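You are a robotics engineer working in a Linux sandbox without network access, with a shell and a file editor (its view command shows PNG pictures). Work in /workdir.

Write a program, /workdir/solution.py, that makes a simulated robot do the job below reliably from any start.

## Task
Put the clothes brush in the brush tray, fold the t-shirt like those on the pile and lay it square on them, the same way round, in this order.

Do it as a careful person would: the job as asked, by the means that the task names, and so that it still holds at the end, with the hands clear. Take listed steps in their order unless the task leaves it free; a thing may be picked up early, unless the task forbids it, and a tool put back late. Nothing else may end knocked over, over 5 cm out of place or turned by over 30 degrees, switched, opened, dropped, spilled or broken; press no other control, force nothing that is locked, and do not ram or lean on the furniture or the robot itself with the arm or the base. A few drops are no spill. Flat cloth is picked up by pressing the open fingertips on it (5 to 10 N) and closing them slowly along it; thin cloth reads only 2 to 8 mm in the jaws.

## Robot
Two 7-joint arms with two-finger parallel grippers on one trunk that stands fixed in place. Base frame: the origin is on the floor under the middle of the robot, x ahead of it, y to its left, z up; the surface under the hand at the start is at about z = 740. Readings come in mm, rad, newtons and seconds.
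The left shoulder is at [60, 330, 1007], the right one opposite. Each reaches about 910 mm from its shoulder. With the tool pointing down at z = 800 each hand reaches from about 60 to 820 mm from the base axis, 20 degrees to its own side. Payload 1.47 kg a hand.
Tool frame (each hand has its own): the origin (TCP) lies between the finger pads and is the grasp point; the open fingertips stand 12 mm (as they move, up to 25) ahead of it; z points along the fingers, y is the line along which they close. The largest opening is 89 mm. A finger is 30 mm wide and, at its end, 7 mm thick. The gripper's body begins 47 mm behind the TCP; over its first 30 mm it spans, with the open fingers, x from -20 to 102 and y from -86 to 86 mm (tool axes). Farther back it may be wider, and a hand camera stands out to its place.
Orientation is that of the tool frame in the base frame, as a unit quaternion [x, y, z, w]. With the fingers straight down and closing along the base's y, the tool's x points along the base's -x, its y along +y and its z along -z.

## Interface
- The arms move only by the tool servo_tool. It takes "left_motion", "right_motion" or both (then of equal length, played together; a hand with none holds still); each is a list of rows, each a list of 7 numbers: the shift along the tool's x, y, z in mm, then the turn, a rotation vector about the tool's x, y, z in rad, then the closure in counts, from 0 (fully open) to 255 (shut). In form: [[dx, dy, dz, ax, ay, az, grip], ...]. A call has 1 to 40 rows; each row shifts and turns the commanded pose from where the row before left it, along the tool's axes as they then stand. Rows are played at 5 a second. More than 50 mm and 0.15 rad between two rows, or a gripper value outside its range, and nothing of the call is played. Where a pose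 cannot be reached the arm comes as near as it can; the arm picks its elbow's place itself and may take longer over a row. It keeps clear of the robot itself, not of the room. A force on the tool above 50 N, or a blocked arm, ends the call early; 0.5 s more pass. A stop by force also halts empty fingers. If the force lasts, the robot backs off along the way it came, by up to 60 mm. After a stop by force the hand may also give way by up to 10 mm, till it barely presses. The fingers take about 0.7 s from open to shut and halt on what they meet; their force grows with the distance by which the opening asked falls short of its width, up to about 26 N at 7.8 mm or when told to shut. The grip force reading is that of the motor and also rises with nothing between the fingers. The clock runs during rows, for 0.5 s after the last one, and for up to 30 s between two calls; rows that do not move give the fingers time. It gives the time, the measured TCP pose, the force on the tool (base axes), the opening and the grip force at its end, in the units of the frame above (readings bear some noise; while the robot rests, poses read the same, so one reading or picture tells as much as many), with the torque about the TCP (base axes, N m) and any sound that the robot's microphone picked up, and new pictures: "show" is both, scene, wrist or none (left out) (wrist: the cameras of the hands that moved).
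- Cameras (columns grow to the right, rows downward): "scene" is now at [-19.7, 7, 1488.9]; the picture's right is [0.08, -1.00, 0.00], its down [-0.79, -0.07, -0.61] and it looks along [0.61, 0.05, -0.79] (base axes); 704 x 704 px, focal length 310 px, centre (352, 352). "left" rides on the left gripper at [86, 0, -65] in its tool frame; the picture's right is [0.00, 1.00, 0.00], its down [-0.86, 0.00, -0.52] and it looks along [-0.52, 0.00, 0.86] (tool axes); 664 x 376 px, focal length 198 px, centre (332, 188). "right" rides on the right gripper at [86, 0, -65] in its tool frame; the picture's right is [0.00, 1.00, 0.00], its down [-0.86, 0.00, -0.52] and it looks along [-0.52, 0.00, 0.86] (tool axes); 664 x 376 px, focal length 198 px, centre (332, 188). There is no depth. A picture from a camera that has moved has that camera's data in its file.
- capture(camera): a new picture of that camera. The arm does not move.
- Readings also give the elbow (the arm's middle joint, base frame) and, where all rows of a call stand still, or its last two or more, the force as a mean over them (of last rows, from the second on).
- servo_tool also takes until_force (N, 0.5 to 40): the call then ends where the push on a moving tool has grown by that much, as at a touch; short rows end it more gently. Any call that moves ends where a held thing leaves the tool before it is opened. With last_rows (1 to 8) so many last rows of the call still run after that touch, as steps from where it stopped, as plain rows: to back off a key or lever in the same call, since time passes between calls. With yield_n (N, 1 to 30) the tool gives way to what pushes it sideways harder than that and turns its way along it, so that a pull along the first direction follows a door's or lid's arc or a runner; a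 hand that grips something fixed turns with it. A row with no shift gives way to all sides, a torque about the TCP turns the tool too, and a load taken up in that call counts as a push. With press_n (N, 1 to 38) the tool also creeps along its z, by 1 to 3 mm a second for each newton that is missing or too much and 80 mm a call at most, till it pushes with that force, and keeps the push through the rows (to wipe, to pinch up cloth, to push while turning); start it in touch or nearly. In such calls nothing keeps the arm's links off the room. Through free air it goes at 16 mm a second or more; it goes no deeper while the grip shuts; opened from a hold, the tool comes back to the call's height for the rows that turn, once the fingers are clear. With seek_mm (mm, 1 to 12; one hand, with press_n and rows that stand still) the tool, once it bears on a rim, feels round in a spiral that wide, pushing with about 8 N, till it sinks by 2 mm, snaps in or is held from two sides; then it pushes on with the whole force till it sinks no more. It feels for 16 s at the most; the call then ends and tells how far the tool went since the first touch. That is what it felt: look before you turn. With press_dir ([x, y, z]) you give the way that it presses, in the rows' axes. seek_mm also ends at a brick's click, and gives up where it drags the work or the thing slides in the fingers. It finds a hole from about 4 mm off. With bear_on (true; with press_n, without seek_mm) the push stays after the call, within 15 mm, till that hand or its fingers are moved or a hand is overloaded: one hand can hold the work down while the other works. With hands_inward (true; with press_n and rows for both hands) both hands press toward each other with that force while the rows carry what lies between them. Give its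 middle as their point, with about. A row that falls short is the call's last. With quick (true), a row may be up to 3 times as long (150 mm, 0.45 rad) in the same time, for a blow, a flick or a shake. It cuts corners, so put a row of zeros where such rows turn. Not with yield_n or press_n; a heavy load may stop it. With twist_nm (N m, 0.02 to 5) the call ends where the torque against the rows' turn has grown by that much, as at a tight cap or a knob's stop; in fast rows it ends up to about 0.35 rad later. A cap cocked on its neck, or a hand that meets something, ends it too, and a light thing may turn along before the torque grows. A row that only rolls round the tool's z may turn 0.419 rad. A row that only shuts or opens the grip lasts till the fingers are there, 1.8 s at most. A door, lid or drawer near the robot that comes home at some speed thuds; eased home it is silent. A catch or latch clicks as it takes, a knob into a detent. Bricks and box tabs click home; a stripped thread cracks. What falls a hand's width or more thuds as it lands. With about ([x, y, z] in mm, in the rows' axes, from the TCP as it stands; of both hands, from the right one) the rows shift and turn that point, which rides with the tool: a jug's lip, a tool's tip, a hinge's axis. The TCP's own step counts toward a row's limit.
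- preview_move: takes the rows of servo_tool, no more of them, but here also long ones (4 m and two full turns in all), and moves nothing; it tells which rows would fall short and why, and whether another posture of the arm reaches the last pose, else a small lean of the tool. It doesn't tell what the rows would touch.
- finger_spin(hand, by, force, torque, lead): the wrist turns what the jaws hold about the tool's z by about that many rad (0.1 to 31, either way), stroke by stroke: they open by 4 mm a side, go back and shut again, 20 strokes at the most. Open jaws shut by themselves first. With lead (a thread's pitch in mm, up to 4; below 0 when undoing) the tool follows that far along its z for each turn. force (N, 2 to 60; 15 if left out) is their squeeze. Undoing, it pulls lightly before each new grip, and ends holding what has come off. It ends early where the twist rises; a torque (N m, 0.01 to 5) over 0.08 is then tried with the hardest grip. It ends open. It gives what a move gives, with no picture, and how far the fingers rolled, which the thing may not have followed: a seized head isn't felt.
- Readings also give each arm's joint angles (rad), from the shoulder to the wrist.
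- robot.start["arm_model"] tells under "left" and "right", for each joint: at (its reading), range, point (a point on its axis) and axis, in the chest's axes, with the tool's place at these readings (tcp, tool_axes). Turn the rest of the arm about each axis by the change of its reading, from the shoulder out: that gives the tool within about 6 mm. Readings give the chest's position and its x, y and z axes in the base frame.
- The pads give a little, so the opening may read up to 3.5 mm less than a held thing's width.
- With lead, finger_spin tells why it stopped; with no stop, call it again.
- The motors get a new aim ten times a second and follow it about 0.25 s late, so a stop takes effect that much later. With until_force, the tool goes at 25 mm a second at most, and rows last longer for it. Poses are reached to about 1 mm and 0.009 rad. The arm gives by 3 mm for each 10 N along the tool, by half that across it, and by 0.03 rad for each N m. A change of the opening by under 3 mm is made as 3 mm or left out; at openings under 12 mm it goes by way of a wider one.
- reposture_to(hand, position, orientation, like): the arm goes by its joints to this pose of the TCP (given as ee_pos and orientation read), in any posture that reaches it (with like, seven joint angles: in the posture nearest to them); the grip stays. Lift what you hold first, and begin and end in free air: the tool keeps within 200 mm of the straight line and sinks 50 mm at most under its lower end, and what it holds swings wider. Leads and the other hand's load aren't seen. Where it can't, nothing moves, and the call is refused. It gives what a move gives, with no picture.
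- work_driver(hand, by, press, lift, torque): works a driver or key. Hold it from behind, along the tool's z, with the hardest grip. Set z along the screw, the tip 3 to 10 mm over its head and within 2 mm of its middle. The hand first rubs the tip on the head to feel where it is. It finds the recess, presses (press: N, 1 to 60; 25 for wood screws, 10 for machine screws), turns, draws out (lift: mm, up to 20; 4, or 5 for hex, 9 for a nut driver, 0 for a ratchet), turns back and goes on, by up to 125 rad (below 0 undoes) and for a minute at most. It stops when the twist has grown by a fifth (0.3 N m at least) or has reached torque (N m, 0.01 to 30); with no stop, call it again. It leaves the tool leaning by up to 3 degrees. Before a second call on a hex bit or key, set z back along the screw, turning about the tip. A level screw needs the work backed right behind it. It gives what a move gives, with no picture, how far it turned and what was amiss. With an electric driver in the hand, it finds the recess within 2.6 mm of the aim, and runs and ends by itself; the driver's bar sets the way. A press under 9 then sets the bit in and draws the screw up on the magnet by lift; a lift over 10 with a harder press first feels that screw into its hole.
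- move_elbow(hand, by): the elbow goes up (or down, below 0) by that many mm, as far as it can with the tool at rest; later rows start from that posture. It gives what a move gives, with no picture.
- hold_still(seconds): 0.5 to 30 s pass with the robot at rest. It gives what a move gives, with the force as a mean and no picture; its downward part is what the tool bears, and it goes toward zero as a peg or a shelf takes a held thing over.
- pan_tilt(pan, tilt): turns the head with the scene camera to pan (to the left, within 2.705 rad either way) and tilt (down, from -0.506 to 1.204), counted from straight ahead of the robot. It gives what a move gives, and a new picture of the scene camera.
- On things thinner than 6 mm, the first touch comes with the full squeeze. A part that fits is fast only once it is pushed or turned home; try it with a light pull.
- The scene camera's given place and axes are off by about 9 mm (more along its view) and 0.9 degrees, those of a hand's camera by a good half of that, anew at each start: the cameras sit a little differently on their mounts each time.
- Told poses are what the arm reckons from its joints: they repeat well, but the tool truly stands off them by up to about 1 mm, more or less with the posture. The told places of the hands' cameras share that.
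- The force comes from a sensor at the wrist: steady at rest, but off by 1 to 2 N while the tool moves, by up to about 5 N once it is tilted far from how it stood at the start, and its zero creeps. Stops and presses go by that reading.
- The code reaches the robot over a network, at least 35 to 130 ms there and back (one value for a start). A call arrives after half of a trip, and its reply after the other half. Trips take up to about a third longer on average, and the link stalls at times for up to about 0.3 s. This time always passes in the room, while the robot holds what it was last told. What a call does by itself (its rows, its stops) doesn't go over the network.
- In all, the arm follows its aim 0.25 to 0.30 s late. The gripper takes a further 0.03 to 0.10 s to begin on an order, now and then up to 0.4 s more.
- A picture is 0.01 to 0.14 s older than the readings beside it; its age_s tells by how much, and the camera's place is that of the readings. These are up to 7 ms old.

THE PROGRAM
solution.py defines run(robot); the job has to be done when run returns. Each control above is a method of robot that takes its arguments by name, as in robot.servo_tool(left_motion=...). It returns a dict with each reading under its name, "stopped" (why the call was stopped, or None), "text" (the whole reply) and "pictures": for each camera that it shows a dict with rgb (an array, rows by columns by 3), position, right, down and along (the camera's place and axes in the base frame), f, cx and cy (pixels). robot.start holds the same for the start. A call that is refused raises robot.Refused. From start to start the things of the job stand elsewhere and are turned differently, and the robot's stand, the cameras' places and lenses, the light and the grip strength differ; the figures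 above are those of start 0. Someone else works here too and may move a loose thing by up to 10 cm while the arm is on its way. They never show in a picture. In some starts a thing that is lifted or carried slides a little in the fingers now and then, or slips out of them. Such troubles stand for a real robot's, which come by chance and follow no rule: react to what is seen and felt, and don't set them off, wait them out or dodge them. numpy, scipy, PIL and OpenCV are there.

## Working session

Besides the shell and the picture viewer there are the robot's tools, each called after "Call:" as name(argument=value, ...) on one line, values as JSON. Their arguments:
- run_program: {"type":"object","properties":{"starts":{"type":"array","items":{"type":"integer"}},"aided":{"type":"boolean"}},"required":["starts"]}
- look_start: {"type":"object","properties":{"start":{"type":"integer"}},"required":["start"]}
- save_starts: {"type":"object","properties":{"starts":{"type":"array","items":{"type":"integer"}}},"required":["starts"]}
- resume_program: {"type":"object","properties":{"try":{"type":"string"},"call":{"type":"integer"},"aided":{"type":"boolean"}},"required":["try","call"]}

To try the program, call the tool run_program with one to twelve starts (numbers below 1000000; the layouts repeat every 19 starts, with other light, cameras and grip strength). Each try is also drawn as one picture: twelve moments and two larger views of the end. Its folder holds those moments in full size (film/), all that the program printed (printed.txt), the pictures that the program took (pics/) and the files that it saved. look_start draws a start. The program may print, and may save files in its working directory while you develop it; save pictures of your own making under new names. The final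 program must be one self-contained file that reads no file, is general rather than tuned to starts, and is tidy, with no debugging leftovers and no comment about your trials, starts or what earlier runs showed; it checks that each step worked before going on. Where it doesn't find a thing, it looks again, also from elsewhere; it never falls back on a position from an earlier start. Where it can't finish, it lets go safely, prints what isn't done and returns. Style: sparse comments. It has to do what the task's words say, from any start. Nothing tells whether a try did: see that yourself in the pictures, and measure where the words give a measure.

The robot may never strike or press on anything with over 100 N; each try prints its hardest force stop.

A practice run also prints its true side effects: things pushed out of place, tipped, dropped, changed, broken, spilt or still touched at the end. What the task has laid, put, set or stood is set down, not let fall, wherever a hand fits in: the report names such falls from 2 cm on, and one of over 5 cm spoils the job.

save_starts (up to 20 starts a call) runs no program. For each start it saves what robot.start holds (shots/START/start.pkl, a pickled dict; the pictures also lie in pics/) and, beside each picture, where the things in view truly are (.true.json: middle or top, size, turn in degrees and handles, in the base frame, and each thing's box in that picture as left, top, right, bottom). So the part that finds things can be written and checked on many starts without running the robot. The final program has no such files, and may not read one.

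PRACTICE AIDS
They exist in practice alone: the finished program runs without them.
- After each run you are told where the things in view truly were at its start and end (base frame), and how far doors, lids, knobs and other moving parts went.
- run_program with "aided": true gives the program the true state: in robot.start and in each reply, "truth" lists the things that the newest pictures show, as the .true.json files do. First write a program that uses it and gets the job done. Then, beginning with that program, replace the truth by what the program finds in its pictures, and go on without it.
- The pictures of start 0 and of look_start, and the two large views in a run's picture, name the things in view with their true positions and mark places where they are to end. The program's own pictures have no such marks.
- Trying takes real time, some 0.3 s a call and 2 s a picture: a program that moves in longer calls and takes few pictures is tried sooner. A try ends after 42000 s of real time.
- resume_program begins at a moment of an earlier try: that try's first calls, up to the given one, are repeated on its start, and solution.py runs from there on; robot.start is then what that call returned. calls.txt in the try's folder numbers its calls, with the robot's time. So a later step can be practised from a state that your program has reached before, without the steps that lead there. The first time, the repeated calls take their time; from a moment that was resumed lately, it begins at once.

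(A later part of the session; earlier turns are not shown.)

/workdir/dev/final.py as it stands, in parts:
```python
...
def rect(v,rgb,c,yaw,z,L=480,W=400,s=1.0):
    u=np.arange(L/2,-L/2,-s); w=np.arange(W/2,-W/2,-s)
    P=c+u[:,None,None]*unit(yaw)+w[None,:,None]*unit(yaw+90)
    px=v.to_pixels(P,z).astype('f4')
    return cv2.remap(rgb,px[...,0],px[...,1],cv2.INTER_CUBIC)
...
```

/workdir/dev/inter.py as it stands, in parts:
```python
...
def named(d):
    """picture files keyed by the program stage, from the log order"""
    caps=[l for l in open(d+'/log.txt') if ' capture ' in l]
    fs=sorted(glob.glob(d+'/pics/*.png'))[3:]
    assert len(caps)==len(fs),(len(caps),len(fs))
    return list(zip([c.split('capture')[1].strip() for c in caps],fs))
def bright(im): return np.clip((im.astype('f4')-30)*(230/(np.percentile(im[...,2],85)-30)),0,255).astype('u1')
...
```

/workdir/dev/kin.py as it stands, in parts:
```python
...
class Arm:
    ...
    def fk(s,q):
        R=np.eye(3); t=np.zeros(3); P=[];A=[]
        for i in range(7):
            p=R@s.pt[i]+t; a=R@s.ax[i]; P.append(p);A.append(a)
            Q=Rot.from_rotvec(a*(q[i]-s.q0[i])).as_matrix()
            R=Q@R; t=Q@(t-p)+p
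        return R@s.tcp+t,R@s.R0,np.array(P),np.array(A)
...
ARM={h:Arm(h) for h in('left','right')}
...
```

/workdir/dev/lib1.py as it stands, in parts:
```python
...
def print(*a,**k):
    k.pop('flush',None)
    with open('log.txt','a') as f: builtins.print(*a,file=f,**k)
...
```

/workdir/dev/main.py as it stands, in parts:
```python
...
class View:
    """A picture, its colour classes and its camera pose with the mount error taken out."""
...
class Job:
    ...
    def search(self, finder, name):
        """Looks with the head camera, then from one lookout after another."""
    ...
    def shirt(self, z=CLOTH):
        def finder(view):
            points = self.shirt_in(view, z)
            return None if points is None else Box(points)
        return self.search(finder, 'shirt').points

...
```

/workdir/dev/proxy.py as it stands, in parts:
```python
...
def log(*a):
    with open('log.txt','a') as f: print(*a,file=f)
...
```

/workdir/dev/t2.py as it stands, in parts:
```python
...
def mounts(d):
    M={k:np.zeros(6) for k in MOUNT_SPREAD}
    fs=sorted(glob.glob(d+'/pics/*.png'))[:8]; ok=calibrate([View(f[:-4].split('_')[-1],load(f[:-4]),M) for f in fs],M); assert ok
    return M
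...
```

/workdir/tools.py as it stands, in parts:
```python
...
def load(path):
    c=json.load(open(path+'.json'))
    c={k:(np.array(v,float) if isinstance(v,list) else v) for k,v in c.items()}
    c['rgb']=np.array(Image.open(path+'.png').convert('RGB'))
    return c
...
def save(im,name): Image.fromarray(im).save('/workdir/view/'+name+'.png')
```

```bash
cd /workdir/dev; python - <<'E'
from kin import *
np.set_printoptions(suppress=True,precision=0,linewidth=200)
cases={'2 fail':([0.28, 0.4, -0.52, 2.14, 0.21, 0.47, 0.32],[0.88, 0.61, 0.56, 1.74, -0.39, 0.9, 1.39]),
'3 fail':([0.44, 0.77, -0.67, 1.65, 0.54, 0.72, 0.11],[0.88, 0.76, 0.53, 1.49, -0.43, 1.0, 1.52]),
'6 fail':([0.21, 0.58, -0.34, 1.81, 0.15, 0.6, 0.39],[0.84, 0.7, 0.59, 1.63, -0.45, 0.96, 1.55]),
'14 ok':([0.24, 0.69, -0.42, 1.66, 0.26, 0.66, 0.3],[0.9, 0.93, 0.64, 1.28, -0.55, 1.11, 1.59]),
'4 ok':([0.43, 0.71, -0.58, 1.7, 0.41, 0.67, 0.24],[0.91, 0.78, 0.52, 1.48, -0.44, 1.0, 1.55]),
'1 ok':([0.32, 0.66, -0.44, 1.72, 0.27, 0.65, 0.32],[0.96, 0.76, 0.48, 1.5, -0.39, 0.98, 1.54])}
def chain(h,q):
    p,R,P,A=ARM[h].fk(np.array(q)); return np.r_[P,[p]]
def dense(C): return [np.linspace(a,b,20) for a,b in zip(C[:-1],C[1:])]
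for k,(l,r) in cases.items():
    L,R=chain('left',l),chain('right',r)
    D=np.array([[np.linalg.norm(a[:,None]-b[None],axis=2).min() for b in dense(R)] for a in dense(L)])
    print(k,D.min(),np.unravel_index(D.argmin(),D.shape)); 
    if k in('3 fail','14 ok'): print(L);print(R)
E
sed -n '/fold_side</,+2p' ../runs/012_start14/log.txt | sed -n 1,12p | cut -c1-200;  grep -n -A8 "#7[45] " ../runs/012_start3/log.txt | cut -c1-200 | head -20
```

```text
2 fail 158.3214469314434 (np.int64(1), np.int64(5))
3 fail 126.83852465943436 (np.int64(1), np.int64(4))
[[  60.  330. 1007.]
 [  60.  330. 1007.]
 [ 245.  243. 1217.]
 [ 285.  260. 1189.]
 [ 586.  357. 1035.]
 [ 586.  357. 1035.]
 [ 671.  398.  956.]
 [ 697.  414.  809.]]
[[  60. -330. 1007.]
 [  60. -330. 1007.]
 [ 189. -174. 1219.]
 [ 189. -132. 1188.]
 [ 238.  193. 1065.]
 [ 238.  193. 1065.]
 [ 242.  269.  968.]
 [ 243.  270.  819.]]
6 fail 165.41913275431912 (np.int64(1), np.int64(5))
14 ok 129.17734490537143 (np.int64(1), np.int64(3))
[[  60.  330. 1007.]
 [  60.  330. 1007.]
 [ 241.  286. 1233.]
 [ 282.  298. 1202.]
 [ 583.  370. 1036.]
 [ 583.  370. 1036.]
 [ 672.  400.  957.]
 [ 699.  417.  810.]]
[[  60. -330. 1007.]
 [  60. -330. 1007.]
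 [ 206. -146. 1182.]
 [ 197. -107. 1148.]
 [ 231.  230. 1055.]
 [ 231.  230. 1055.]
 [ 229.  306.  958.]
 [ 227.  306.  808.]]
4 ok 134.36554918154948 (np.int64(1), np.int64(3))
1 ok 138.71114787885202 (np.int64(1), np.int64(5))
#60 [486s clk 110.6] servo_tool  fold_side<fold_sides<fold_shirt 
    left p=[400.0, 249.5, 949.6] F=[0.0, -0.5, -0.2] w=86.7 q=[0.52, -0.4, -0.27, 2.47, -0.12, 1.06, 0.33] el=[8.0, 376.0, 1296.0] 
    right p=[450.3, -328.6, 949.8] F=[0.0, -0.1, -0.2] w=88.7 q=[0.29, -0.26, -0.27, 2.35, -0.08, 1.04, 0.07] el=[40.0, -351.0, 1303.0]
#61 [491s clk 113.2] servo_tool  pinch<fold_side<fold_sides 
    right p=[703.3, -133.3, 809.8] F=[0.2, -0.1, 0.3] w=59.8 q=[0.5, 0.78, -0.22, 1.42, 0.0, 0.82, 0.89] el=[279.0, -223.0, 1178.0]
#62 [498s clk 115.7] servo_tool  pinch<fold_side<fold_sides 
#65 [522s clk 117.4] servo_tool  pinch<fold_side<fold_sides 
    left p=[234.2, -25.2, 763.6] F=[0.1, 0.4, 2.0] w=60.5 q=[0.84, 0.18, 0.26, 2.52, -0.1, 0.44, 1.19] el=[119.0, 245.0, 1286.0] 
    right p=[700.9, -140.0, 765.8] F=[0.4, 0.0, 0.9] w=59.8 q=[0.5, 0.84, -0.22, 1.47, 0.0, 0.71, 0.9] el=[287.0, -219.0, 1164.0]
#66 [609s clk 119.8] servo_tool  pinch<fold_side<fold_sides 
    left p=[234.4, 0.1, 766.9] F=[-0.1, -1.0, 6.4] w=4.4 q=[0.81, 0.11, 0.27, 2.61, -0.07, 0.42, 1.13] el=[107.0, 261.0, 1293.0] 
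    right p=[716.2, -116.9, 769.1] F=[-0.3, -1.0, 6.5] w=3.7 q=[0.51, 0.91, -0.22, 1.34, 0.0, 0.77, 0.92] el=[294.0, -211.0, 1147.0]
179:#74 [1311s clk 146.2] servo_tool  fold_side<fold_sides<fold_shirt 
180-    left p=[449.1, 331.2, 949.0] F=[-0.2, 0.1, 0.0] w=88.3 q=[0.78, -0.34, -0.72, 2.35, -0.25, 1.06, 0.21] el=[42.0, 396.0, 1297.0] 
181-    right p=[400.5, -250.4, 951.6] F=[-0.1, -0.3, 0.0] w=88.8 q=[0.09, -0.4, 0.13, 2.48, 0.06, 1.06, 0.18] el=[-6.0, -329.0, 1297.0]
182:#75 [1316s clk 148.6] servo_tool  pinch<fold_side<fold_sides 
183-    left p=[698.4, 413.2, 810.7] F=[-0.2, 0.0, 0.1] w=59.5 q=[0.44, 0.77, -0.67, 1.65, 0.54, 0.72, 0.11] el=[285.0, 260.0, 1189.0]
184-#76 [1324s clk 152.6] servo_tool  pinch<fold_side<fold_sides 
185-    right p=[238.6, 269.4, 816.5] F=[-0.1, -0.4, -0.1] w=59.2 q=[0.88, 0.76, 0.53, 1.49, -0.43, 1.0, 1.52] el=[189.0, -131.0, 1188.0]
186-    TEXT ['right hand out of reach, approached as far as the arm can: row 14 (row 14: the arm would meet the other arm; short by 37.0 mm and 0.0 rad)']
187-#77 [1327s clk 154.4] servo_tool  rise<let_go<_run_code 
188-    left p=[697.8, 412.8, 898.9] F=[-0.1, -0.2, -0.9] w=59.5 q=[-0.1, 0.51, -0.0, 1.61, -0.12, 0.84, 0.5] el=[247.0, 349.0, 1237.0] 
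189-    right p=[238.8, 268.5, 900.1] F=[-0.1, -0.2, -0.4] w=59.2 q=[0.87, 0.66, 0.57, 1.41, -0.36, 1.18, 1.48] el=[176.0, -147.0, 1211.0]
190-#78 [1337s clk 159.5] servo_tool  park<let_go<_run_code 
```

```bash
cd /workdir/dev; sed -n '/#6[0-9] /,/#73 /p' ../runs/012_start6/log.txt | grep -v TRUTH | cut -c1-130 | tail -42; python - <<'E'
from inter import *
ims=[]
for s in (6,3,16,5,10):
    d=f'/workdir/runs/012_start{s}'; M=mounts(d); N=named(d)
    sh=[f for n,f in N if n.startswith('scene') and 'shirt' in n.split('<')[2:3]]
    c=load(sh[1][:-4]); v=View('scene',c,M)
    ims.append(bright(rect(v,c['rgb'],np.array([550,0.]),0,745,760,1000,1.6)))
    if s==6:
        c=load([f for n,f in N if 'fold_side' in n and n.startswith('right')][0][:-4]); ims.append(cv2.resize(c['rgb'],ims[0].shape[1::-1]))
save(np.vstack([np.hstack(ims[:3]),np.hstack(ims[3:])]),'m')
E
```

```text
#60 [566s clk 112.9] servo_tool  fold_side<fold_sides<fold_shirt 
    left p=[399.1, 250.4, 950.7] F=[0.2, -0.1, 0.0] w=86.8 q=[0.36, -0.39, -0.12, 2.47, -0.05, 1.06, 0.26] el=[2.0, 359.0, 1298.0]
    right p=[451.4, -330.5, 951.1] F=[0.4, -0.1, -0.1] w=88.8 q=[0.08, -0.25, -0.07, 2.35, -0.02, 1.03, 0.02] el=[40.0, -335.0, 13
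#61 [573s clk 115.3] servo_tool  pinch<fold_side<fold_sides 
    right p=[703.5, -234.5, 810.1] F=[0.0, 0.1, -0.3] w=60.0 q=[0.25, 0.68, -0.08, 1.59, -0.13, 0.72, 0.82] el=[279.0, -279.0, 120
#62 [582s clk 119.0] servo_tool  pinch<fold_side<fold_sides 
    left p=[233.4, -126.5, 806.5] F=[0.2, 0.0, 0.3] w=60.0 q=[0.83, 0.32, 0.39, 2.16, -0.2, 0.69, 1.35] el=[140.0, 214.0, 1269.0]
#63 [585s clk None] capture right view<pinch<fold_side
#64 [586s clk None] capture left view<pinch<fold_side
#65 [610s clk 120.9] servo_tool  pinch<fold_side<fold_sides 
    left p=[232.5, -127.0, 763.4] F=[0.2, 0.6, 3.3] w=60.4 q=[0.86, 0.43, 0.35, 2.17, -0.26, 0.59, 1.4] el=[155.0, 193.0, 1253.0] 
    right p=[700.4, -242.8, 765.9] F=[0.9, -0.2, 1.4] w=60.0 q=[0.24, 0.75, -0.08, 1.62, -0.13, 0.62, 0.82] el=[292.0, -279.0, 118
#66 [794s clk 123.3] servo_tool  pinch<fold_side<fold_sides 
    left p=[233.4, -101.3, 767.0] F=[0.2, -1.3, 5.3] w=4.4 q=[0.82, 0.36, 0.36, 2.26, -0.23, 0.56, 1.36] el=[148.0, 209.0, 1264.0]
    right p=[714.8, -219.6, 769.1] F=[-0.7, -1.1, 6.0] w=2.0 q=[0.27, 0.8, -0.08, 1.52, -0.13, 0.67, 0.84] el=[299.0, -269.0, 1174
#67 [916s clk 125.8] servo_tool  fold_side<fold_sides<fold_shirt 
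    left p=[233.3, -173.4, 833.5] F=[0.3, 0.0, -0.1] w=4.4 q=[0.87, 0.4, 0.4, 1.96, -0.21, 0.83, 1.38] el=[147.0, 195.0, 1258.0] 
    right p=[715.2, -293.1, 834.7] F=[0.5, 0.0, 0.1] w=2.0 q=[0.16, 0.65, -0.09, 1.56, -0.1, 0.76, 0.7] el=[278.0, -300.0, 1208.0]
#68 [1142s clk 130.4] servo_tool  fold_side<fold_sides<fold_shirt 
    left p=[236.5, -36.8, 780.5] F=[0.3, -0.2, 0.3] w=4.4 q=[0.73, 0.16, 0.38, 2.48, -0.12, 0.51, 1.21] el=[119.0, 252.0, 1288.0] 
    right p=[717.0, 55.0, 784.8] F=[0.1, -0.4, -0.6] w=2.0 q=[0.36, 0.96, 0.21, 1.36, -0.39, 0.32, 0.24] el=[308.0, -224.0, 1133.0
#69 [1229s clk 132.4] servo_tool  release<fold_side<fold_sides 
    left p=[237.7, 20.6, 779.9] F=[0.0, 0.0, 0.2] w=44.8 q=[0.66, 0.02, 0.38, 2.66, -0.01, 0.46, 1.06] el=[91.0, 281.0, 1299.0] 
    right p=[689.4, 106.5, 785.0] F=[0.7, -0.3, 0.0] w=44.8 q=[0.48, 0.97, 0.16, 1.33, -0.39, 0.34, 0.34] el=[296.0, -197.0, 1130.
#70 [1268s clk 133.6] servo_tool  release<fold_side<fold_sides 
    left p=[237.9, 21.3, 850.4] F=[0.1, -0.1, 0.2] w=44.8 q=[0.68, -0.2, 0.38, 2.62, 0.12, 0.71, 0.96] el=[39.0, 322.0, 1304.0] 
    right p=[690.1, 106.6, 855.6] F=[0.4, 0.1, -0.2] w=44.8 q=[0.46, 0.85, 0.2, 1.33, -0.36, 0.47, 0.3] el=[283.0, -207.0, 1161.0]
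#71 [1273s clk 136.2] servo_tool  fold_side<fold_sides<fold_shirt 
    left p=[269.4, 270.7, 880.5] F=[0.2, -0.4, 0.1] w=44.8 q=[0.35, -0.89, -0.09, 2.98, -0.08, 1.04, 0.33] el=[-121.0, 401.0, 1232
    right p=[629.8, 66.6, 915.1] F=[0.4, -0.5, -0.5] w=44.8 q=[0.4, 0.52, 0.24, 1.72, -0.34, 0.42, 0.31] el=[229.0, -245.0, 1237.0
#72 [1282s clk 140.7] servo_tool  park<search<shirt 
    left p=[329.5, 519.9, 999.8] F=[0.1, -0.2, 0.2] w=88.8 q=[-0.02, -0.57, -0.48, 2.41, -0.27, 1.27, 0.17] el=[-61.0, 351.0, 1278
    right p=[330.0, -519.4, 998.7] F=[0.4, -0.4, -0.7] w=88.8 q=[-0.32, -0.52, -0.25, 2.41, -0.13, 1.23, 0.03] el=[-39.0, -311.0, 
#73 [1284s clk None] capture scene view<search<shirt
```

View /workdir/view/m.png

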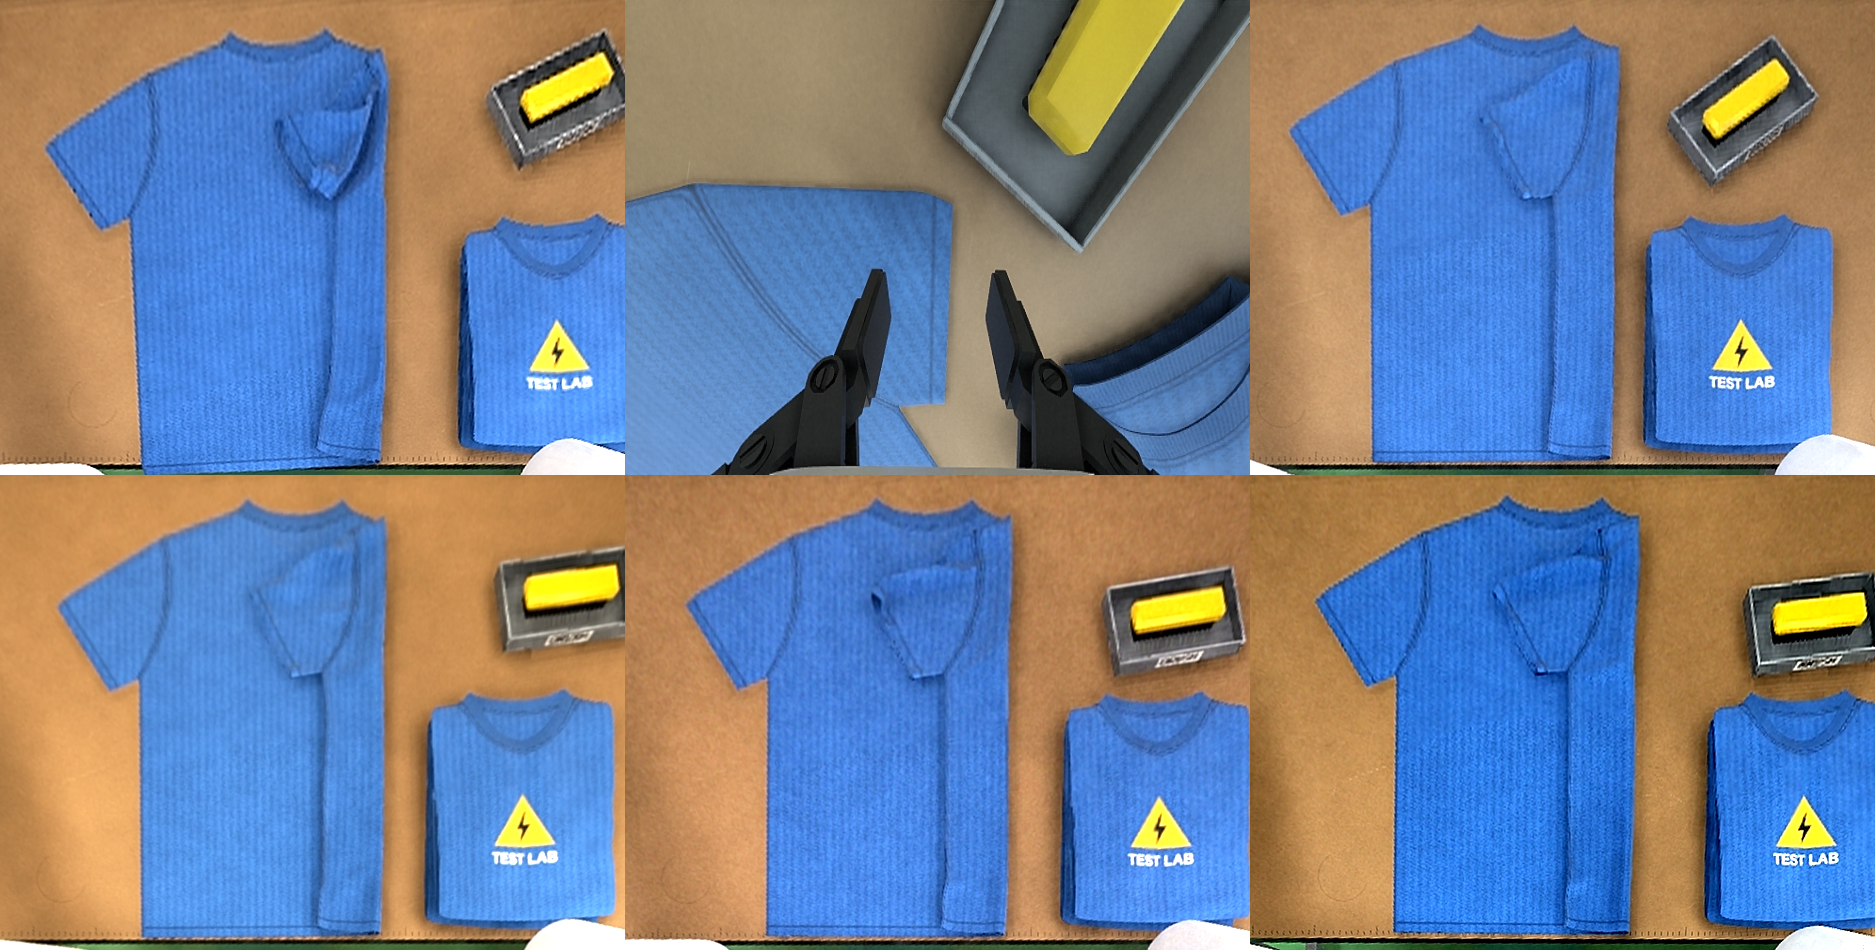

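```bash
cd /workdir/dev; cat > pw.py <<'E'
import sys,re,glob
for d in sorted(glob.glob(f'/workdir/runs/{sys.argv[1]}_start*')):
    L=open(d+'/log.txt').read().split('\n#'); out=[]
    for b in L:
        if 'servo_tool  pinch<' in b:
            ws=re.findall(r'(left|right) p=\[([^\]]*)\] F=\[([^\]]*)\] w=([\d.]+)',b)
            if any(float(w[3])<30 for w in ws): out.append(b.split('pinch<')[1][:4]+' '+' '.join(f"{w[0][0]}{w[3]}/{w[2].split(',')[2].strip()}N/z{float(w[1].split(',')[2]):.0f}" for w in ws))
    print(d.split('start')[1].rjust(3),' | '.join(out))
E
python pw.py 012; grep -h -A2 "close\|pinch" ../runs/009_start0/log.txt | head -30 | cut -c1-200
```

```text
  0 fold l4.3/5.3N/z768 r3.6/6.0N/z771 | fold l4.0/5.5N/z770 r4.3/5.3N/z768 | brin l4.3/4.4N/z770 r4.9/6.9N/z769 | take l6.8/6.6N/z775 r7.6/6.5N/z775
  1 fold l4.3/4.7N/z767 r0.0/6.1N/z769 | fold r7.6/8.2N/z772 | fold l3.6/6.0N/z770 r4.3/5.4N/z768 | brin l4.3/6.2N/z769 r4.0/6.8N/z769 | take l6.8/7.2N/z774 r7.9/6.3N/z774
 10 fold l4.4/7.0N/z767 r4.0/5.8N/z769 | fold l3.2/6.9N/z769 r4.4/6.2N/z767 | brin l4.0/5.3N/z769 r4.0/4.5N/z769 | take l6.0/7.6N/z774 r7.2/6.9N/z774
 14 fold l4.4/6.4N/z767 r3.7/6.5N/z769 | fold l3.7/6.5N/z769 r4.4/5.9N/z767 | brin l4.8/6.0N/z769 r4.4/6.4N/z768 | take l6.5/7.0N/z774 r6.5/7.3N/z774
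 16 fold l4.4/5.9N/z767 r2.8/6.4N/z769 | fold l3.6/6.1N/z770 r4.4/6.3N/z767 | brin l4.4/6.7N/z770 r6.4/6.9N/z769 | take l7.6/7.6N/z774 r7.6/6.4N/z774
  2 fold l4.3/5.9N/z767 r23.5/5.6N/z769
  3 fold l4.3/6.5N/z767 r3.6/6.8N/z769
  4 fold l4.3/5.9N/z767 r3.5/6.8N/z769 | fold l3.5/6.1N/z769 r4.3/7.0N/z767 | brin l4.1/6.3N/z769 r5.1/8.1N/z769 | take l6.5/6.5N/z774 r7.6/7.5N/z773
  5 fold l4.3/5.8N/z767 r3.6/6.7N/z769 | fold l3.6/5.9N/z769 r4.3/6.1N/z767 | brin l3.2/6.5N/z769 r4.7/4.7N/z769 | take l6.5/7.1N/z773 r7.6/6.1N/z773
  6 fold l4.4/5.3N/z767 r2.0/6.0N/z769
  7 fold l4.4/7.2N/z767 r3.7/5.0N/z770 | fold l3.7/6.0N/z769 r4.4/5.6N/z768 | brin l4.4/6.9N/z769 r4.4/7.3N/z769 | take l6.8/7.0N/z775 r7.1/6.9N/z774
  8 fold l4.5/5.7N/z767 r4.5/6.1N/z770 | fold l4.5/6.1N/z769 r4.9/5.3N/z767 | brin l3.5/5.9N/z769 r6.3/6.8N/z769 | take l6.3/7.2N/z773 r7.3/6.5N/z775
```

```bash
cd /workdir/dev; ls ../runs/007_start11/pics/*.png | xargs -n1 basename | tr '\n' ' '; grep -n -E "^#|^[0-9]+ " ../runs/007_start11/log.txt | cut -c1-100 | head -40; head -30 ../runs/007_start11/log.txt | cut -c1-200
```

```text
000_left.png 000_right.png 000_scene.png 010_right.png 011_left.png 014_scene.png 016_right.png 017_left.png 023_scene.png 024_scene.png 032_left.png 033_right.png 036_left.png 037_right.png 042_scene.png 043_scene.png 049_left.png 050_right.png 053_left.png 054_scene.png 056_left.png 057_right.png 061_scene.png 067_left.png 068_right.png 071_left.png 072_right.png 076_scene.png 082_left.png 083_right.png 086_scene.png 088_scene.png 089_left.png 090_right.png 092_scene.png 093_left.png 094_right.png 101_scene.png 102_scene.png 1:11 {'turn': 'pinch', 'theta': 135, 'hv': 80} 1798641090.090487
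11 {'turn': 'pinch', 'theta': 135, 'hv': 80} 1798641090.090487
[9s clk 3.9] home stop=None 
    left p=[399.9, 330.2, 1000.0] F=[-0.2, -0.1, 0.3] w=88.8 g=0.1
[0.009, -0.466, -0.01, 2.389, -0.002, 1.216, -0.002] [-25.0, 330.9, 1292.1]
[15s clk 7.5] home stop=None 
    right p=[399.9, -329.5, 999.8] F=[-0.3, -0.2, 0.0] w=88.8 g=0.1
[0.005, -0.463, -0.005, 2.388, 0.0, 1.218, 0.0] [-24.1, -331.1, 1293.1]
[19s clk 8.7] clear stop=None 
    left p=[400.1, 249.9, 950.0] F=[-0.1, -0.5, 0.2] w=88.8 g=0.0 
    right p=[450.4, -330.6, 950.4] F=[0.1, 0.2, 0.4] w=88.8 g=0.1
[24s clk 11.6] over stop=None 
    right p=[703.2, -280.7, 810.5] F=[-0.2, -0.3, 0.1] w=60.0 g=0.0
[32s clk 15.2] over stop=None 
    left p=[233.8, -175.7, 808.7] F=[-0.2, 0.0, 0.0] w=60.0 g=0.1
[80s clk 17.4] down stop=None 
    left p=[232.6, -177.9, 763.6] F=[-0.4, 0.4, 4.3] w=60.5 g=1.3 
    right p=[704.2, -281.2, 765.2] F=[-0.3, -0.7, 1.8] w=60.0 g=0.1
[180s clk 19.9] shut stop=None 
    left p=[232.7, -152.0, 767.4] F=[-0.4, -1.4, 5.5] w=3.9 g=27.4 
    right p=[717.9, -257.8, 768.7] F=[-0.7, -1.2, 6.5] w=3.7 g=27.6
    TRUTH {'centre': [564.0, 66.0, 742.0], 'corners': [[201.0, -160.0, 745.0], [755.0, -279.0, 743.0], [733.0, 438.0, 742.0], [194.0, 310.0, 742.0]], 'top_z': 762.0, 'own_corners': [[201.0, -160.0, 74
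    TRUTH {'centre': [564.0, 66.0, 742.0], 'corners': [[201.0, -160.0, 745.0], [755.0, -279.0, 743.0], [733.0, 438.0, 742.0], [194.0, 310.0, 742.0]], 'top_z': 762.0, 'own_corners': [[201.0, -160.0, 74
[295s clk 22.4] drag stop=None 
    left p=[233.1, -175.7, 832.7] F=[-0.4, 0.3, -0.6] w=3.9 g=28.3 
    right p=[717.3, -283.7, 835.1] F=[-0.5, 0.1, -0.1] w=3.7 g=28.3
    TRUTH {'centre': [561.0, 34.0, 751.0], 'corners': [[201.0, -183.0, 809.0], [755.0, -302.0, 809.0], [731.0, 405.0, 742.0], [192.0, 279.0, 742.0]], 'top_z': 825.0, 'own_corners': [[201.0, -183.0, 80
[448s clk 26.0] arc stop=None 
    left p=[232.4, -63.5, 780.3] F=[-0.1, -0.4, 0.2] w=3.9 g=28.1 
    right p=[711.9, 41.3, 786.4] F=[0.2, -0.6, 0.8] w=3.7 g=28.7
    TRUTH {'centre': [560.0, 72.0, 744.0], 'corners': [[196.0, -120.0, 750.0], [856.0, -112.0, 751.0], [731.0, 405.0, 742.0], [192.0, 279.0, 742.0]], 'top_z': 785.0, 'own_corners': [[201.0, -71.0, 757
```

```bash
cd /workdir/dev; python - <<'E'
from inter import *
ims=[]
for s in (11,13,15,18,0,10):
    d=f'/workdir/runs/007_start{s}'; fs=sorted(glob.glob(d+'/pics/*scene.png'))
    f=[f for f in fs if int(os.path.basename(f)[:3])>=58][0]
    c=load(f[:-4]); v=View('scene',c,{'scene':np.zeros(6)})
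    ims.append(bright(rect(v,c['rgb'],np.array([520,25.]),0,750,440,400,0.8)))
    print(s,f)
save(np.vstack([np.hstack(ims[:3]),np.hstack(ims[3:])]),'m')
E
for r in 007 009; do for d in ../runs/${r}_start*; do echo -n "$d "; grep -A2 " shut " $d/log.txt | grep -o -E "(left|right) p.* w=[0-9.]+" | sed 's/ p=.* w=/ /' | tr '\n' ' '; echo; done; done
```

```text
11 /workdir/runs/007_start11/pics/061_scene.png
13 /workdir/runs/007_start13/pics/060_scene.png
15 /workdir/runs/007_start15/pics/061_scene.png
18 /workdir/runs/007_start18/pics/060_scene.png
0 /workdir/runs/007_start0/pics/060_scene.png
10 /workdir/runs/007_start10/pics/060_scene.png
../runs/007_start0 left 4.3 right 4.3 left 3.6 right 4.3 left 4.0 right 4.3 right 6.5 
../runs/007_start1 left 4.3 right 4.0 left 4.0 right 4.3 left 7.2 right 4.8 right 7.6 
../runs/007_start10 left 4.4 right 4.0 left 4.4 right 4.8 left 4.8 right 4.4 left 6.4 right 7.2 
../runs/007_start11 left 3.9 right 3.7 left 3.9 right 4.4 left 3.2 right 5.3 left 7.1 right 7.6 left 8.1 right 7.6 
../runs/007_start13 left 4.4 right 4.1 left 4.1 right 4.4 left 3.6 right 4.8 left 4.8 right 8.0 left 8.8 right 7.7 
../runs/007_start15 left 4.3 right 3.6 left 4.0 right 5.0 left 3.6 right 3.6 left 6.3 right 7.9 left 12.9 right 11.9 
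../runs/007_start18 left 4.4 right 4.4 left 4.4 right 4.4 left 3.2 right 5.2 left 6.0 right 9.6 left 7.2 right 6.4 
../runs/007_start2 left 4.3 right 4.3 left 4.1 right 4.3 left 3.6 right 4.3 right 8.9 
../runs/007_start3 left 4.3 right 3.6 left 4.0 right 4.3 left 3.6 right 6.5 left 7.9 right 10.3 
../runs/007_start4 left 4.3 right 4.1 left 4.1 right 4.3 left 6.5 right 5.9 left 7.6 right 8.1 
../runs/007_start7 left 4.4 right 3.7 left 5.1 right 4.4 left 3.7 right 5.1 left 8.5 right 9.9 
../runs/007_start8 left 4.5 right 3.8 left 4.5 right 4.5 left 3.8 right 5.9 left 6.3 right 9.1 
../runs/009_start0 left 4.3 right 4.0 left 3.6 right 4.3 left 4.3 right 4.9 left 7.9 right 7.2 
../runs/009_start1 left 4.3 right 4.0 left 4.0 right 4.3 left 4.3 right 6.0 left 8.4 right 10.3 
../runs/009_start12 left 4.4 right 4.0 left 4.4 right 4.4 left 4.0 right 5.2 left 7.6 right 7.2 
../runs/009_start14 left 4.4 right 4.1 left 4.1 right 4.4 left 4.4 right 4.8 left 8.2 right 9.2 
../runs/009_start18 left 4.4 right 4.0 left 4.4 right 4.4 left 6.4 right 5.2 left 7.6 right 8.4 
../runs/009_start2 left 4.3 right 4.1 left 4.1 right 4.8 left 4.8 right 5.3 left 10.3 right 11.5 
../runs/009_start3 left 4.3 right 3.6 left 4.3 right 4.3 left 4.8 right 6.5 left 11.2 right 11.2 
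../runs/009_start4 left 4.3 right 3.5 left 4.1 right 4.1 left 4.1 right 4.1 left 8.1 right 8.1 
../runs/009_start5 left 4.3 right 4.0 left 4.0 right 4.3 left 4.3 right 6.1 left 10.4 right 9.4 
../runs/009_start6 left 4.4 right 3.6 left 4.4 right 4.4 left 4.4 right 5.2 left 4.8 right 6.8 
../runs/009_start7 left 4.4 right 4.1 left 4.1 right 4.4 left 4.8 right 4.1 left 2.4 right 6.5 
../runs/009_start9 left 4.4 right 4.1 left 4.1 right 4.4 left 6.8 right 5.3 left 0.0 right 0.0 
```

View /workdir/view/m.png

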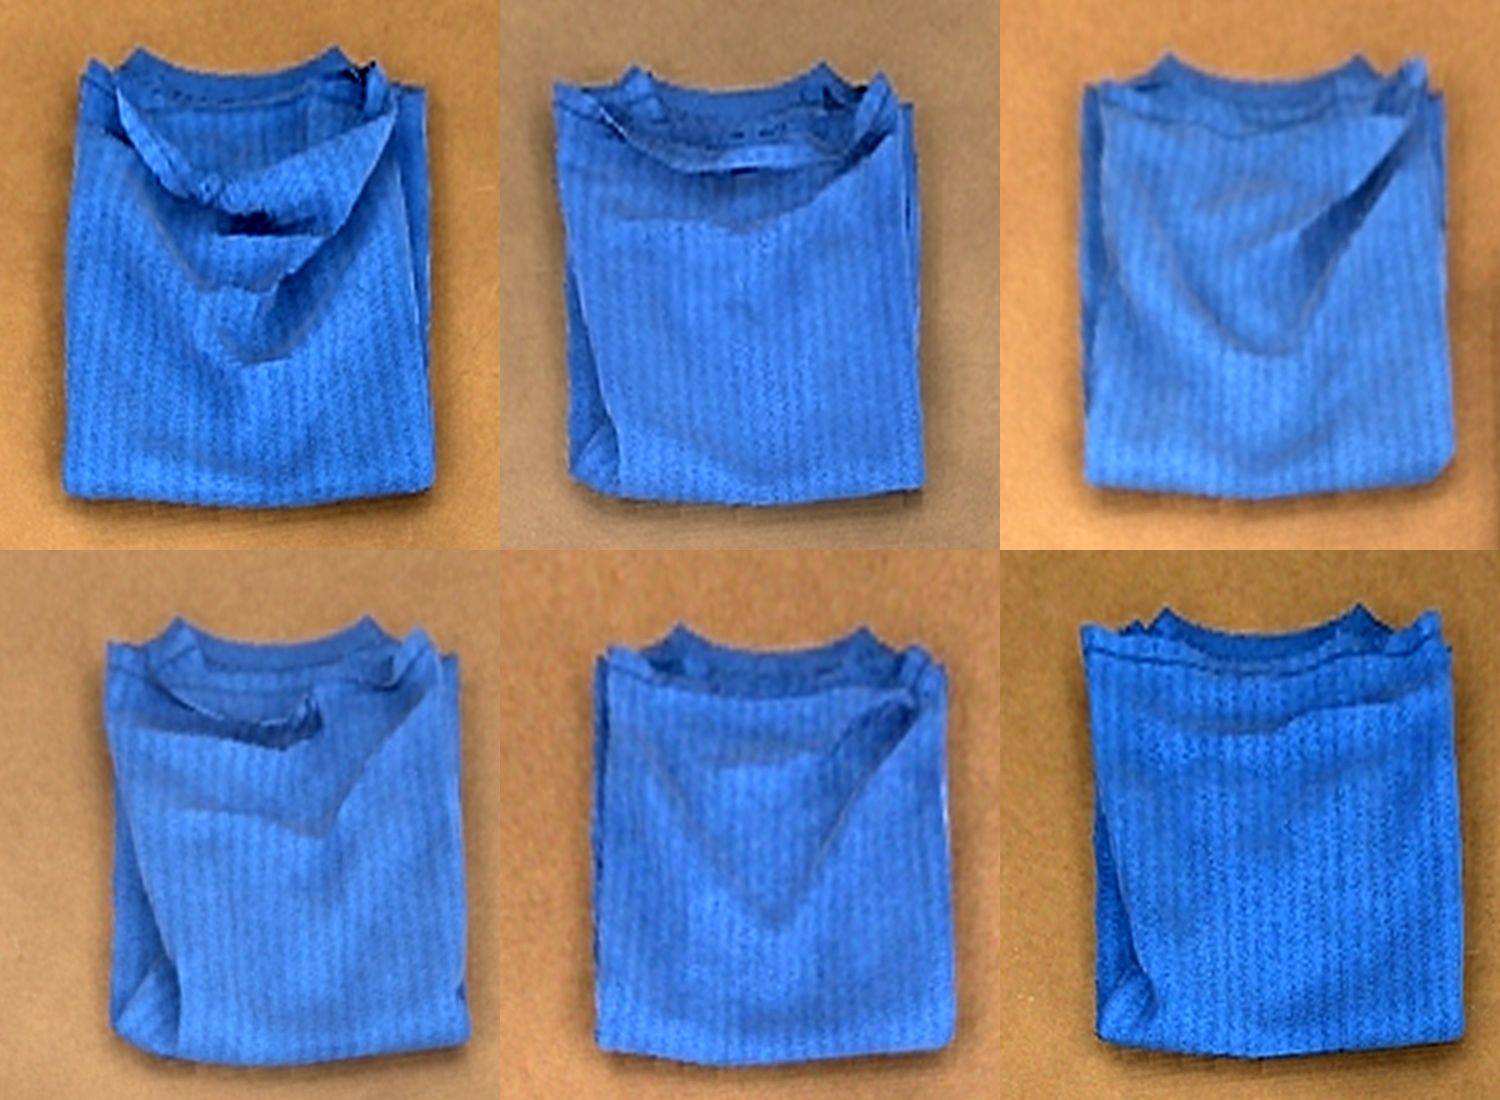

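```bash
cd /workdir/dev; cat > hem.py <<'E'
import sys,re,glob,ast
import numpy as np
for d in sorted(glob.glob(f'/workdir/runs/{sys.argv[1]}_start*')):
    L=open(d+'/log.txt').read().split('\n#'); T=None; out=None; done=False
    for b in L:
        m=re.search(r"TRUTH (\{'name': 'blue t-shirt.*)",b)
        if m:
            t=ast.literal_eval(m.group(1))
            if out and not done:
                oc=t['own_corners']; print(out,'| after',oc[0][:2],oc[1][:2],'flop R %.0f L %.0f'%(T['own_corners'][0][1]-oc[0][1]+t['neck'][1]-T['neck'][1],oc[1][1]-T['own_corners'][1][1]-t['neck'][1]+T['neck'][1]),'end y',endy, 'neck',t['neck'][:2]); done=True
            T=t
        ws={w[0]:(eval(w[1]),float(w[2])) for w in re.findall(r'(left|right) p=(\[[^\]]*\]) F=\[[^\]]*\] w=([\d.]+)',b)}
        if 'pinch<bring' in b and len(ws)==2 and ws['left'][1]<30:
            C=np.array(T['corners']); C=C[np.argsort(C[:,0])][:2]; r,l=sorted(C[:,1]); oc=T['own_corners']
            out=f"{d.split('start')[1]:>3} hemx {C[:,0]} R inset {ws['right'][0][1]-r:.0f} flap {oc[0][1]-r:.0f} w {ws['right'][1]} | L inset {l-ws['left'][0][1]:.0f} flap {l-oc[1][1]:.0f} w {ws['left'][1]} x {ws['left'][0][0]} y {ws['right'][0][1]},{ws['left'][0][1]}"
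        if 'servo_tool  bring_hem_up' in b and len(ws)==2: endy=(ws['right'][0][1],ws['left'][0][1])
E
python hem.py 012
```

```text
  0 hemx [192. 195.] R inset 18 flap 97 w 4.9 | L inset 23 flap 117 w 4.3 x 224.0 y -74.8,139.2 | after [673.0, -9.0] [645.0, 137.0] flop R 17 L 88 end y (-79.7, 140.2) neck [707.0, 36.0]
  1 hemx [188. 191.] R inset 18 flap 97 w 4.0 | L inset 18 flap 104 w 4.3 x 218.9 y -75.0,140.0 | after [691.0, -19.0] [684.0, 112.0] flop R 23 L 58 end y (-87.4, 133.1) neck [776.0, 26.0]
 10 hemx [193. 197.] R inset 20 flap 100 w 4.0 | L inset 16 flap 102 w 4.0 x 225.7 y -76.6,135.9 | after [677.0, -12.0] [658.0, 101.0] flop R 12 L 54 end y (-89.8, 124.2) neck [707.0, 18.0]
 14 hemx [192. 195.] R inset 19 flap 99 w 4.4 | L inset 21 flap 113 w 4.8 x 221.9 y -43.1,173.3 | after [683.0, 20.0] [676.0, 101.0] flop R 21 L 16 end y (-50.5, 169.1) neck [710.0, 65.0]
 16 hemx [192. 193.] R inset 19 flap 99 w 6.4 | L inset 16 flap 102 w 4.4 x 221.9 y -80.8,141.8 | after [676.0, -12.0] [652.0, 126.0] flop R 9 L 72 end y (-91.2, 138.3) neck [704.0, 31.0]
  4 hemx [192. 193.] R inset 18 flap 98 w 5.1 | L inset 22 flap 113 w 4.1 x 221.3 y -76.5,138.3 | after [681.0, -16.0] [642.0, 144.0] flop R 16 L 100 end y (-87.0, 134.5) neck [706.0, 30.0]
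  5 hemx [192. 196.] R inset 17 flap 99 w 4.7 | L inset 21 flap 106 w 3.2 x 224.6 y -80.8,137.4 | after [673.0, -15.0] [651.0, 87.0] flop R 13 L 38 end y (-92.6, 127.8) neck [708.0, 22.0]
  7 hemx [193. 196.] R inset 19 flap 98 w 4.4 | L inset 22 flap 116 w 4.4 x 224.5 y -73.2,141.3 | after [676.0, -4.0] [632.0, 136.0] flop R 12 L 87 end y (-81.9, 141.9) neck [706.0, 33.0]
  8 hemx [192. 195.] R inset 22 flap 99 w 6.3 | L inset 16 flap 103 w 3.5 x 223.3 y -79.2,142.1 | after [674.0, -16.0] [670.0, 68.0] flop R 15 L 12 end y (-88.4, 137.3) neck [704.0, 28.0]
```

```bash
cd /workdir/dev; cat > tk.py <<'E'
import sys,re,glob,ast
import numpy as np
for d in sorted(glob.glob(f'/workdir/runs/{sys.argv[1]}_start*')):
    L=open(d+'/log.txt').read().split('\n#'); T=None
    for b in L:
        m=re.search(r"TRUTH (\{'name': 'blue t-shirt.*)",b)
        if m: T=ast.literal_eval(m.group(1))
        ws={w[0]:(np.array(eval(w[1])),float(w[2])) for w in re.findall(r'(left|right) p=(\[[^\]]*\]) F=\[[^\]]*\] w=([\d.]+)',b)}
        if 'pinch<take_p' in b and len(ws)==2 and ws['left'][1]<30:
            l,r=ws['left'][0][:2],ws['right'][0][:2]; mid=(l+r)/2; e=(l-r)/np.linalg.norm(l-r); a=np.array([-e[1],e[0]])
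            f=lambda p:(round((np.array(p[:2])-mid)@a),round((np.array(p[:2])-mid)@e))
            print(d.split('start')[1].rjust(3),'sep %.0f'%np.linalg.norm(l-r),'neck',f(T['neck']),'corners',sorted(f(c) for c in T['corners']),'hem',[f(c) for c in T['own_corners'][:2]])
E
python tk.py 012; sed -n '/pinch<take_p/,$p' ../runs/012_start14/log.txt | grep -v TRUTH | cut -c1-150 | sed -n 8,40p
```

```text
  0 sep 219 neck (316, -5) corners [(-24, 129), (-21, -127), (303, 132), (307, -138)] hem [(282, 40), (253, -106)]
  1 sep 233 neck (323, 5) corners [(-24, 134), (-22, -134), (299, 140), (328, -121)] hem [(237, 29), (223, -103)]
 10 sep 223 neck (314, 2) corners [(-25, -138), (-24, 135), (300, 138), (307, -136)] hem [(285, 32), (264, -83)]
 14 sep 221 neck (313, -5) corners [(-22, -140), (-21, 131), (301, 133), (304, -138)] hem [(285, 39), (278, -40)]
 16 sep 222 neck (313, -5) corners [(-24, -137), (-24, 133), (301, 133), (309, -131)] hem [(285, 38), (263, -100)]
  4 sep 222 neck (314, -2) corners [(-21, -137), (-21, 131), (301, 135), (310, -128)] hem [(289, 43), (251, -118)]
  5 sep 223 neck (319, -3) corners [(-23, 131), (-20, -138), (306, 135), (314, -126)] hem [(285, 33), (262, -70)]
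  7 sep 221 neck (315, -4) corners [(-25, 132), (-18, -139), (303, 133), (307, -141)] hem [(286, 33), (240, -110)]
  8 sep 229 neck (317, 0) corners [(-24, 136), (-23, -139), (298, 143), (309, -137)] hem [(286, 45), (281, -40)]
    left p=[640.1, 148.7, 771.4] F=[0.3, 0.1, 3.0] w=55.1 q=[0.22, 0.7, 0.11, 1.63, -0.1, 0.82, -1.74] el=[283.0, 276.0, 1196.0] 
    right p=[527.2, -44.2, 771.4] F=[-0.2, -0.5, 3.5] w=54.7 q=[0.08, 0.6, 0.51, 1.9, -0.42, 0.74, 2.93] el=[262.0, -289.0, 1222.0]
#130 [3401s clk 265.9] servo_tool  pinch<take_package<stack_shirt 
    left p=[621.4, 158.9, 773.6] F=[1.7, -1.2, 7.0] w=6.5 q=[0.19, 0.64, 0.12, 1.74, -0.09, 0.76, -1.75] el=[271.0, 283.0, 1212.0] 
    right p=[508.2, -31.0, 774.0] F=[1.9, -0.9, 7.3] w=6.5 q=[0.11, 0.57, 0.52, 1.95, -0.42, 0.72, 2.98] el=[252.0, -283.0, 1229.0]
#131 [3556s clk 269.7] servo_tool  lay_on_pile<stack_shirt<_run_code 
    left p=[462.0, 251.0, 1157.0] F=[-0.2, -0.7, -0.8] w=4.4 q=[0.09, -0.18, 0.1, 1.69, 0.01, 1.64, -1.92] el=[58.0, 325.0, 1305.0] 
    right p=[350.7, 56.5, 1156.9] F=[1.0, 0.0, -0.3] w=6.1 q=[0.29, 0.1, 0.69, 1.4, -0.06, 1.67, 3.07] el=[118.0, -278.0, 1294.0]
#132 [3722s clk 274.1] servo_tool  lay_on_pile<stack_shirt<_run_code 
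    left p=[543.9, -157.7, 1160.0] F=[0.2, -0.3, -1.6] w=4.1 q=[0.64, 0.6, 0.38, 0.81, -0.36, 1.41, -0.7] el=[213.0, 191.0, 1222.0] 
    right p=[544.4, -383.1, 1158.7] F=[0.4, 0.0, -0.5] w=5.1 q=[-0.14, -0.08, 0.02, 1.63, 0.02, 1.42, 1.47] el=[89.0, -333.0, 1303.0]
#133 [3886s clk 277.6] servo_tool  lay_on_pile<stack_shirt<_run_code 
    left p=[225.2, -153.9, 821.0] F=[1.5, -0.7, 1.2] w=3.7 q=[0.68, 0.43, 0.55, 1.99, -0.08, 0.84, -0.34] el=[170.0, 207.0, 1254.0] 
    right p=[222.0, -377.7, 822.0] F=[2.0, 0.1, 2.0] w=5.1 q=[-0.18, -0.54, -0.03, 2.96, -0.09, 1.07, 1.44] el=[-43.0, -312.0, 1286.0]
#134 [3952s clk 279.4] servo_tool  release<lay_on_pile<stack_shirt 
    left p=[186.3, -152.4, 820.3] F=[-0.1, -0.5, 0.0] w=29.9 q=[0.71, 0.39, 0.58, 2.06, -0.07, 0.81, -0.28] el=[157.0, 209.0, 1261.0] 
    right p=[182.5, -376.8, 820.7] F=[0.5, -0.4, 0.5] w=29.9 q=[-0.21, -0.75, -0.04, 3.08, -0.11, 1.16, 1.41] el=[-98.0, -298.0, 1257.0]
#135 [3977s clk 280.4] servo_tool  release<lay_on_pile<stack_shirt 
    left p=[185.7, -152.1, 890.5] F=[-0.3, -0.4, -0.5] w=29.9 q=[0.67, 0.26, 0.62, 2.0, 0.02, 0.98, -0.31] el=[133.0, 233.0, 1279.0] 
    right p=[182.8, -377.3, 891.1] F=[0.8, -0.5, 0.7] w=29.9 q=[-0.19, -0.92, -0.04, 2.94, -0.1, 1.47, 1.4] el=[-139.0, -293.0, 1226.0]
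#136 [3985s clk 282.7] servo_tool  lay_on_pile<stack_shirt<_run_code 
    left p=[306.2, -4.1, 990.3] F=[0.2, -0.6, 0.1] w=29.9 q=[0.4, -0.12, 0.45, 2.07, 0.18, 1.3, -0.81] el=[63.0, 304.0, 1304.0] 
    right p=[303.3, -377.1, 990.8] F=[0.4, -0.1, 0.5] w=29.9 q=[-0.17, -0.48, 0.02, 2.4, -0.04, 1.57, 1.44] el=[-27.0, -315.0, 1291.0]
#137 [3994s clk 286.7] servo_tool  lay_on_pile<stack_shirt<_run_code 
    left p=[400.4, 329.8, 1000.7] F=[0.0, -0.2, -0.2] w=29.9 q=[-0.13, -0.47, 0.11, 2.39, 0.06, 1.22, -0.06] el=[-24.0, 313.0, 1292.0] 
    right p=[419.8, -400.6, 999.7] F=[0.5, -0.3, -0.1] w=29.9 q=[-0.08, -0.37, -0.1, 2.31, -0.04, 1.2, 0.89] el=[3.0, -331.0, 1299.0]
#138 [3996s clk 287.6] reposture_to  home<check_pile<stack_shirt 
    left p=[400.1, 330.0, 1000.1] F=[0.0, -0.3, -0.2] w=29.9 q=[0.0, -0.47, -0.0, 2.39, 0.0, 1.22, -0.01] el=[-25.0, 330.0, 1292.0]
#139 [4000s clk 289.4] reposture_to  home<check_pile<stack_shirt 
    right p=[400.2, -330.1, 999.7] F=[0.7, -0.4, 0.4] w=29.9 q=[0.0, -0.46, 0.0, 2.39, -0.0, 1.22, -0.0] el=[-24.0, -330.0, 1292.0]
#140 [4007s clk 292.8] servo_tool  look<check_pile<stack_shirt 
    right p=[386.2, -223.4, 1095.7] F=[0.6, -0.4, 0.5] w=88.7 q=[-0.3, -0.47, 0.6, 2.04, 0.01, 1.56, 1.81] el=[-21.0, -273.0, 1288.0]
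#141 [4009s clk None] capture right view<look<check_pile
```

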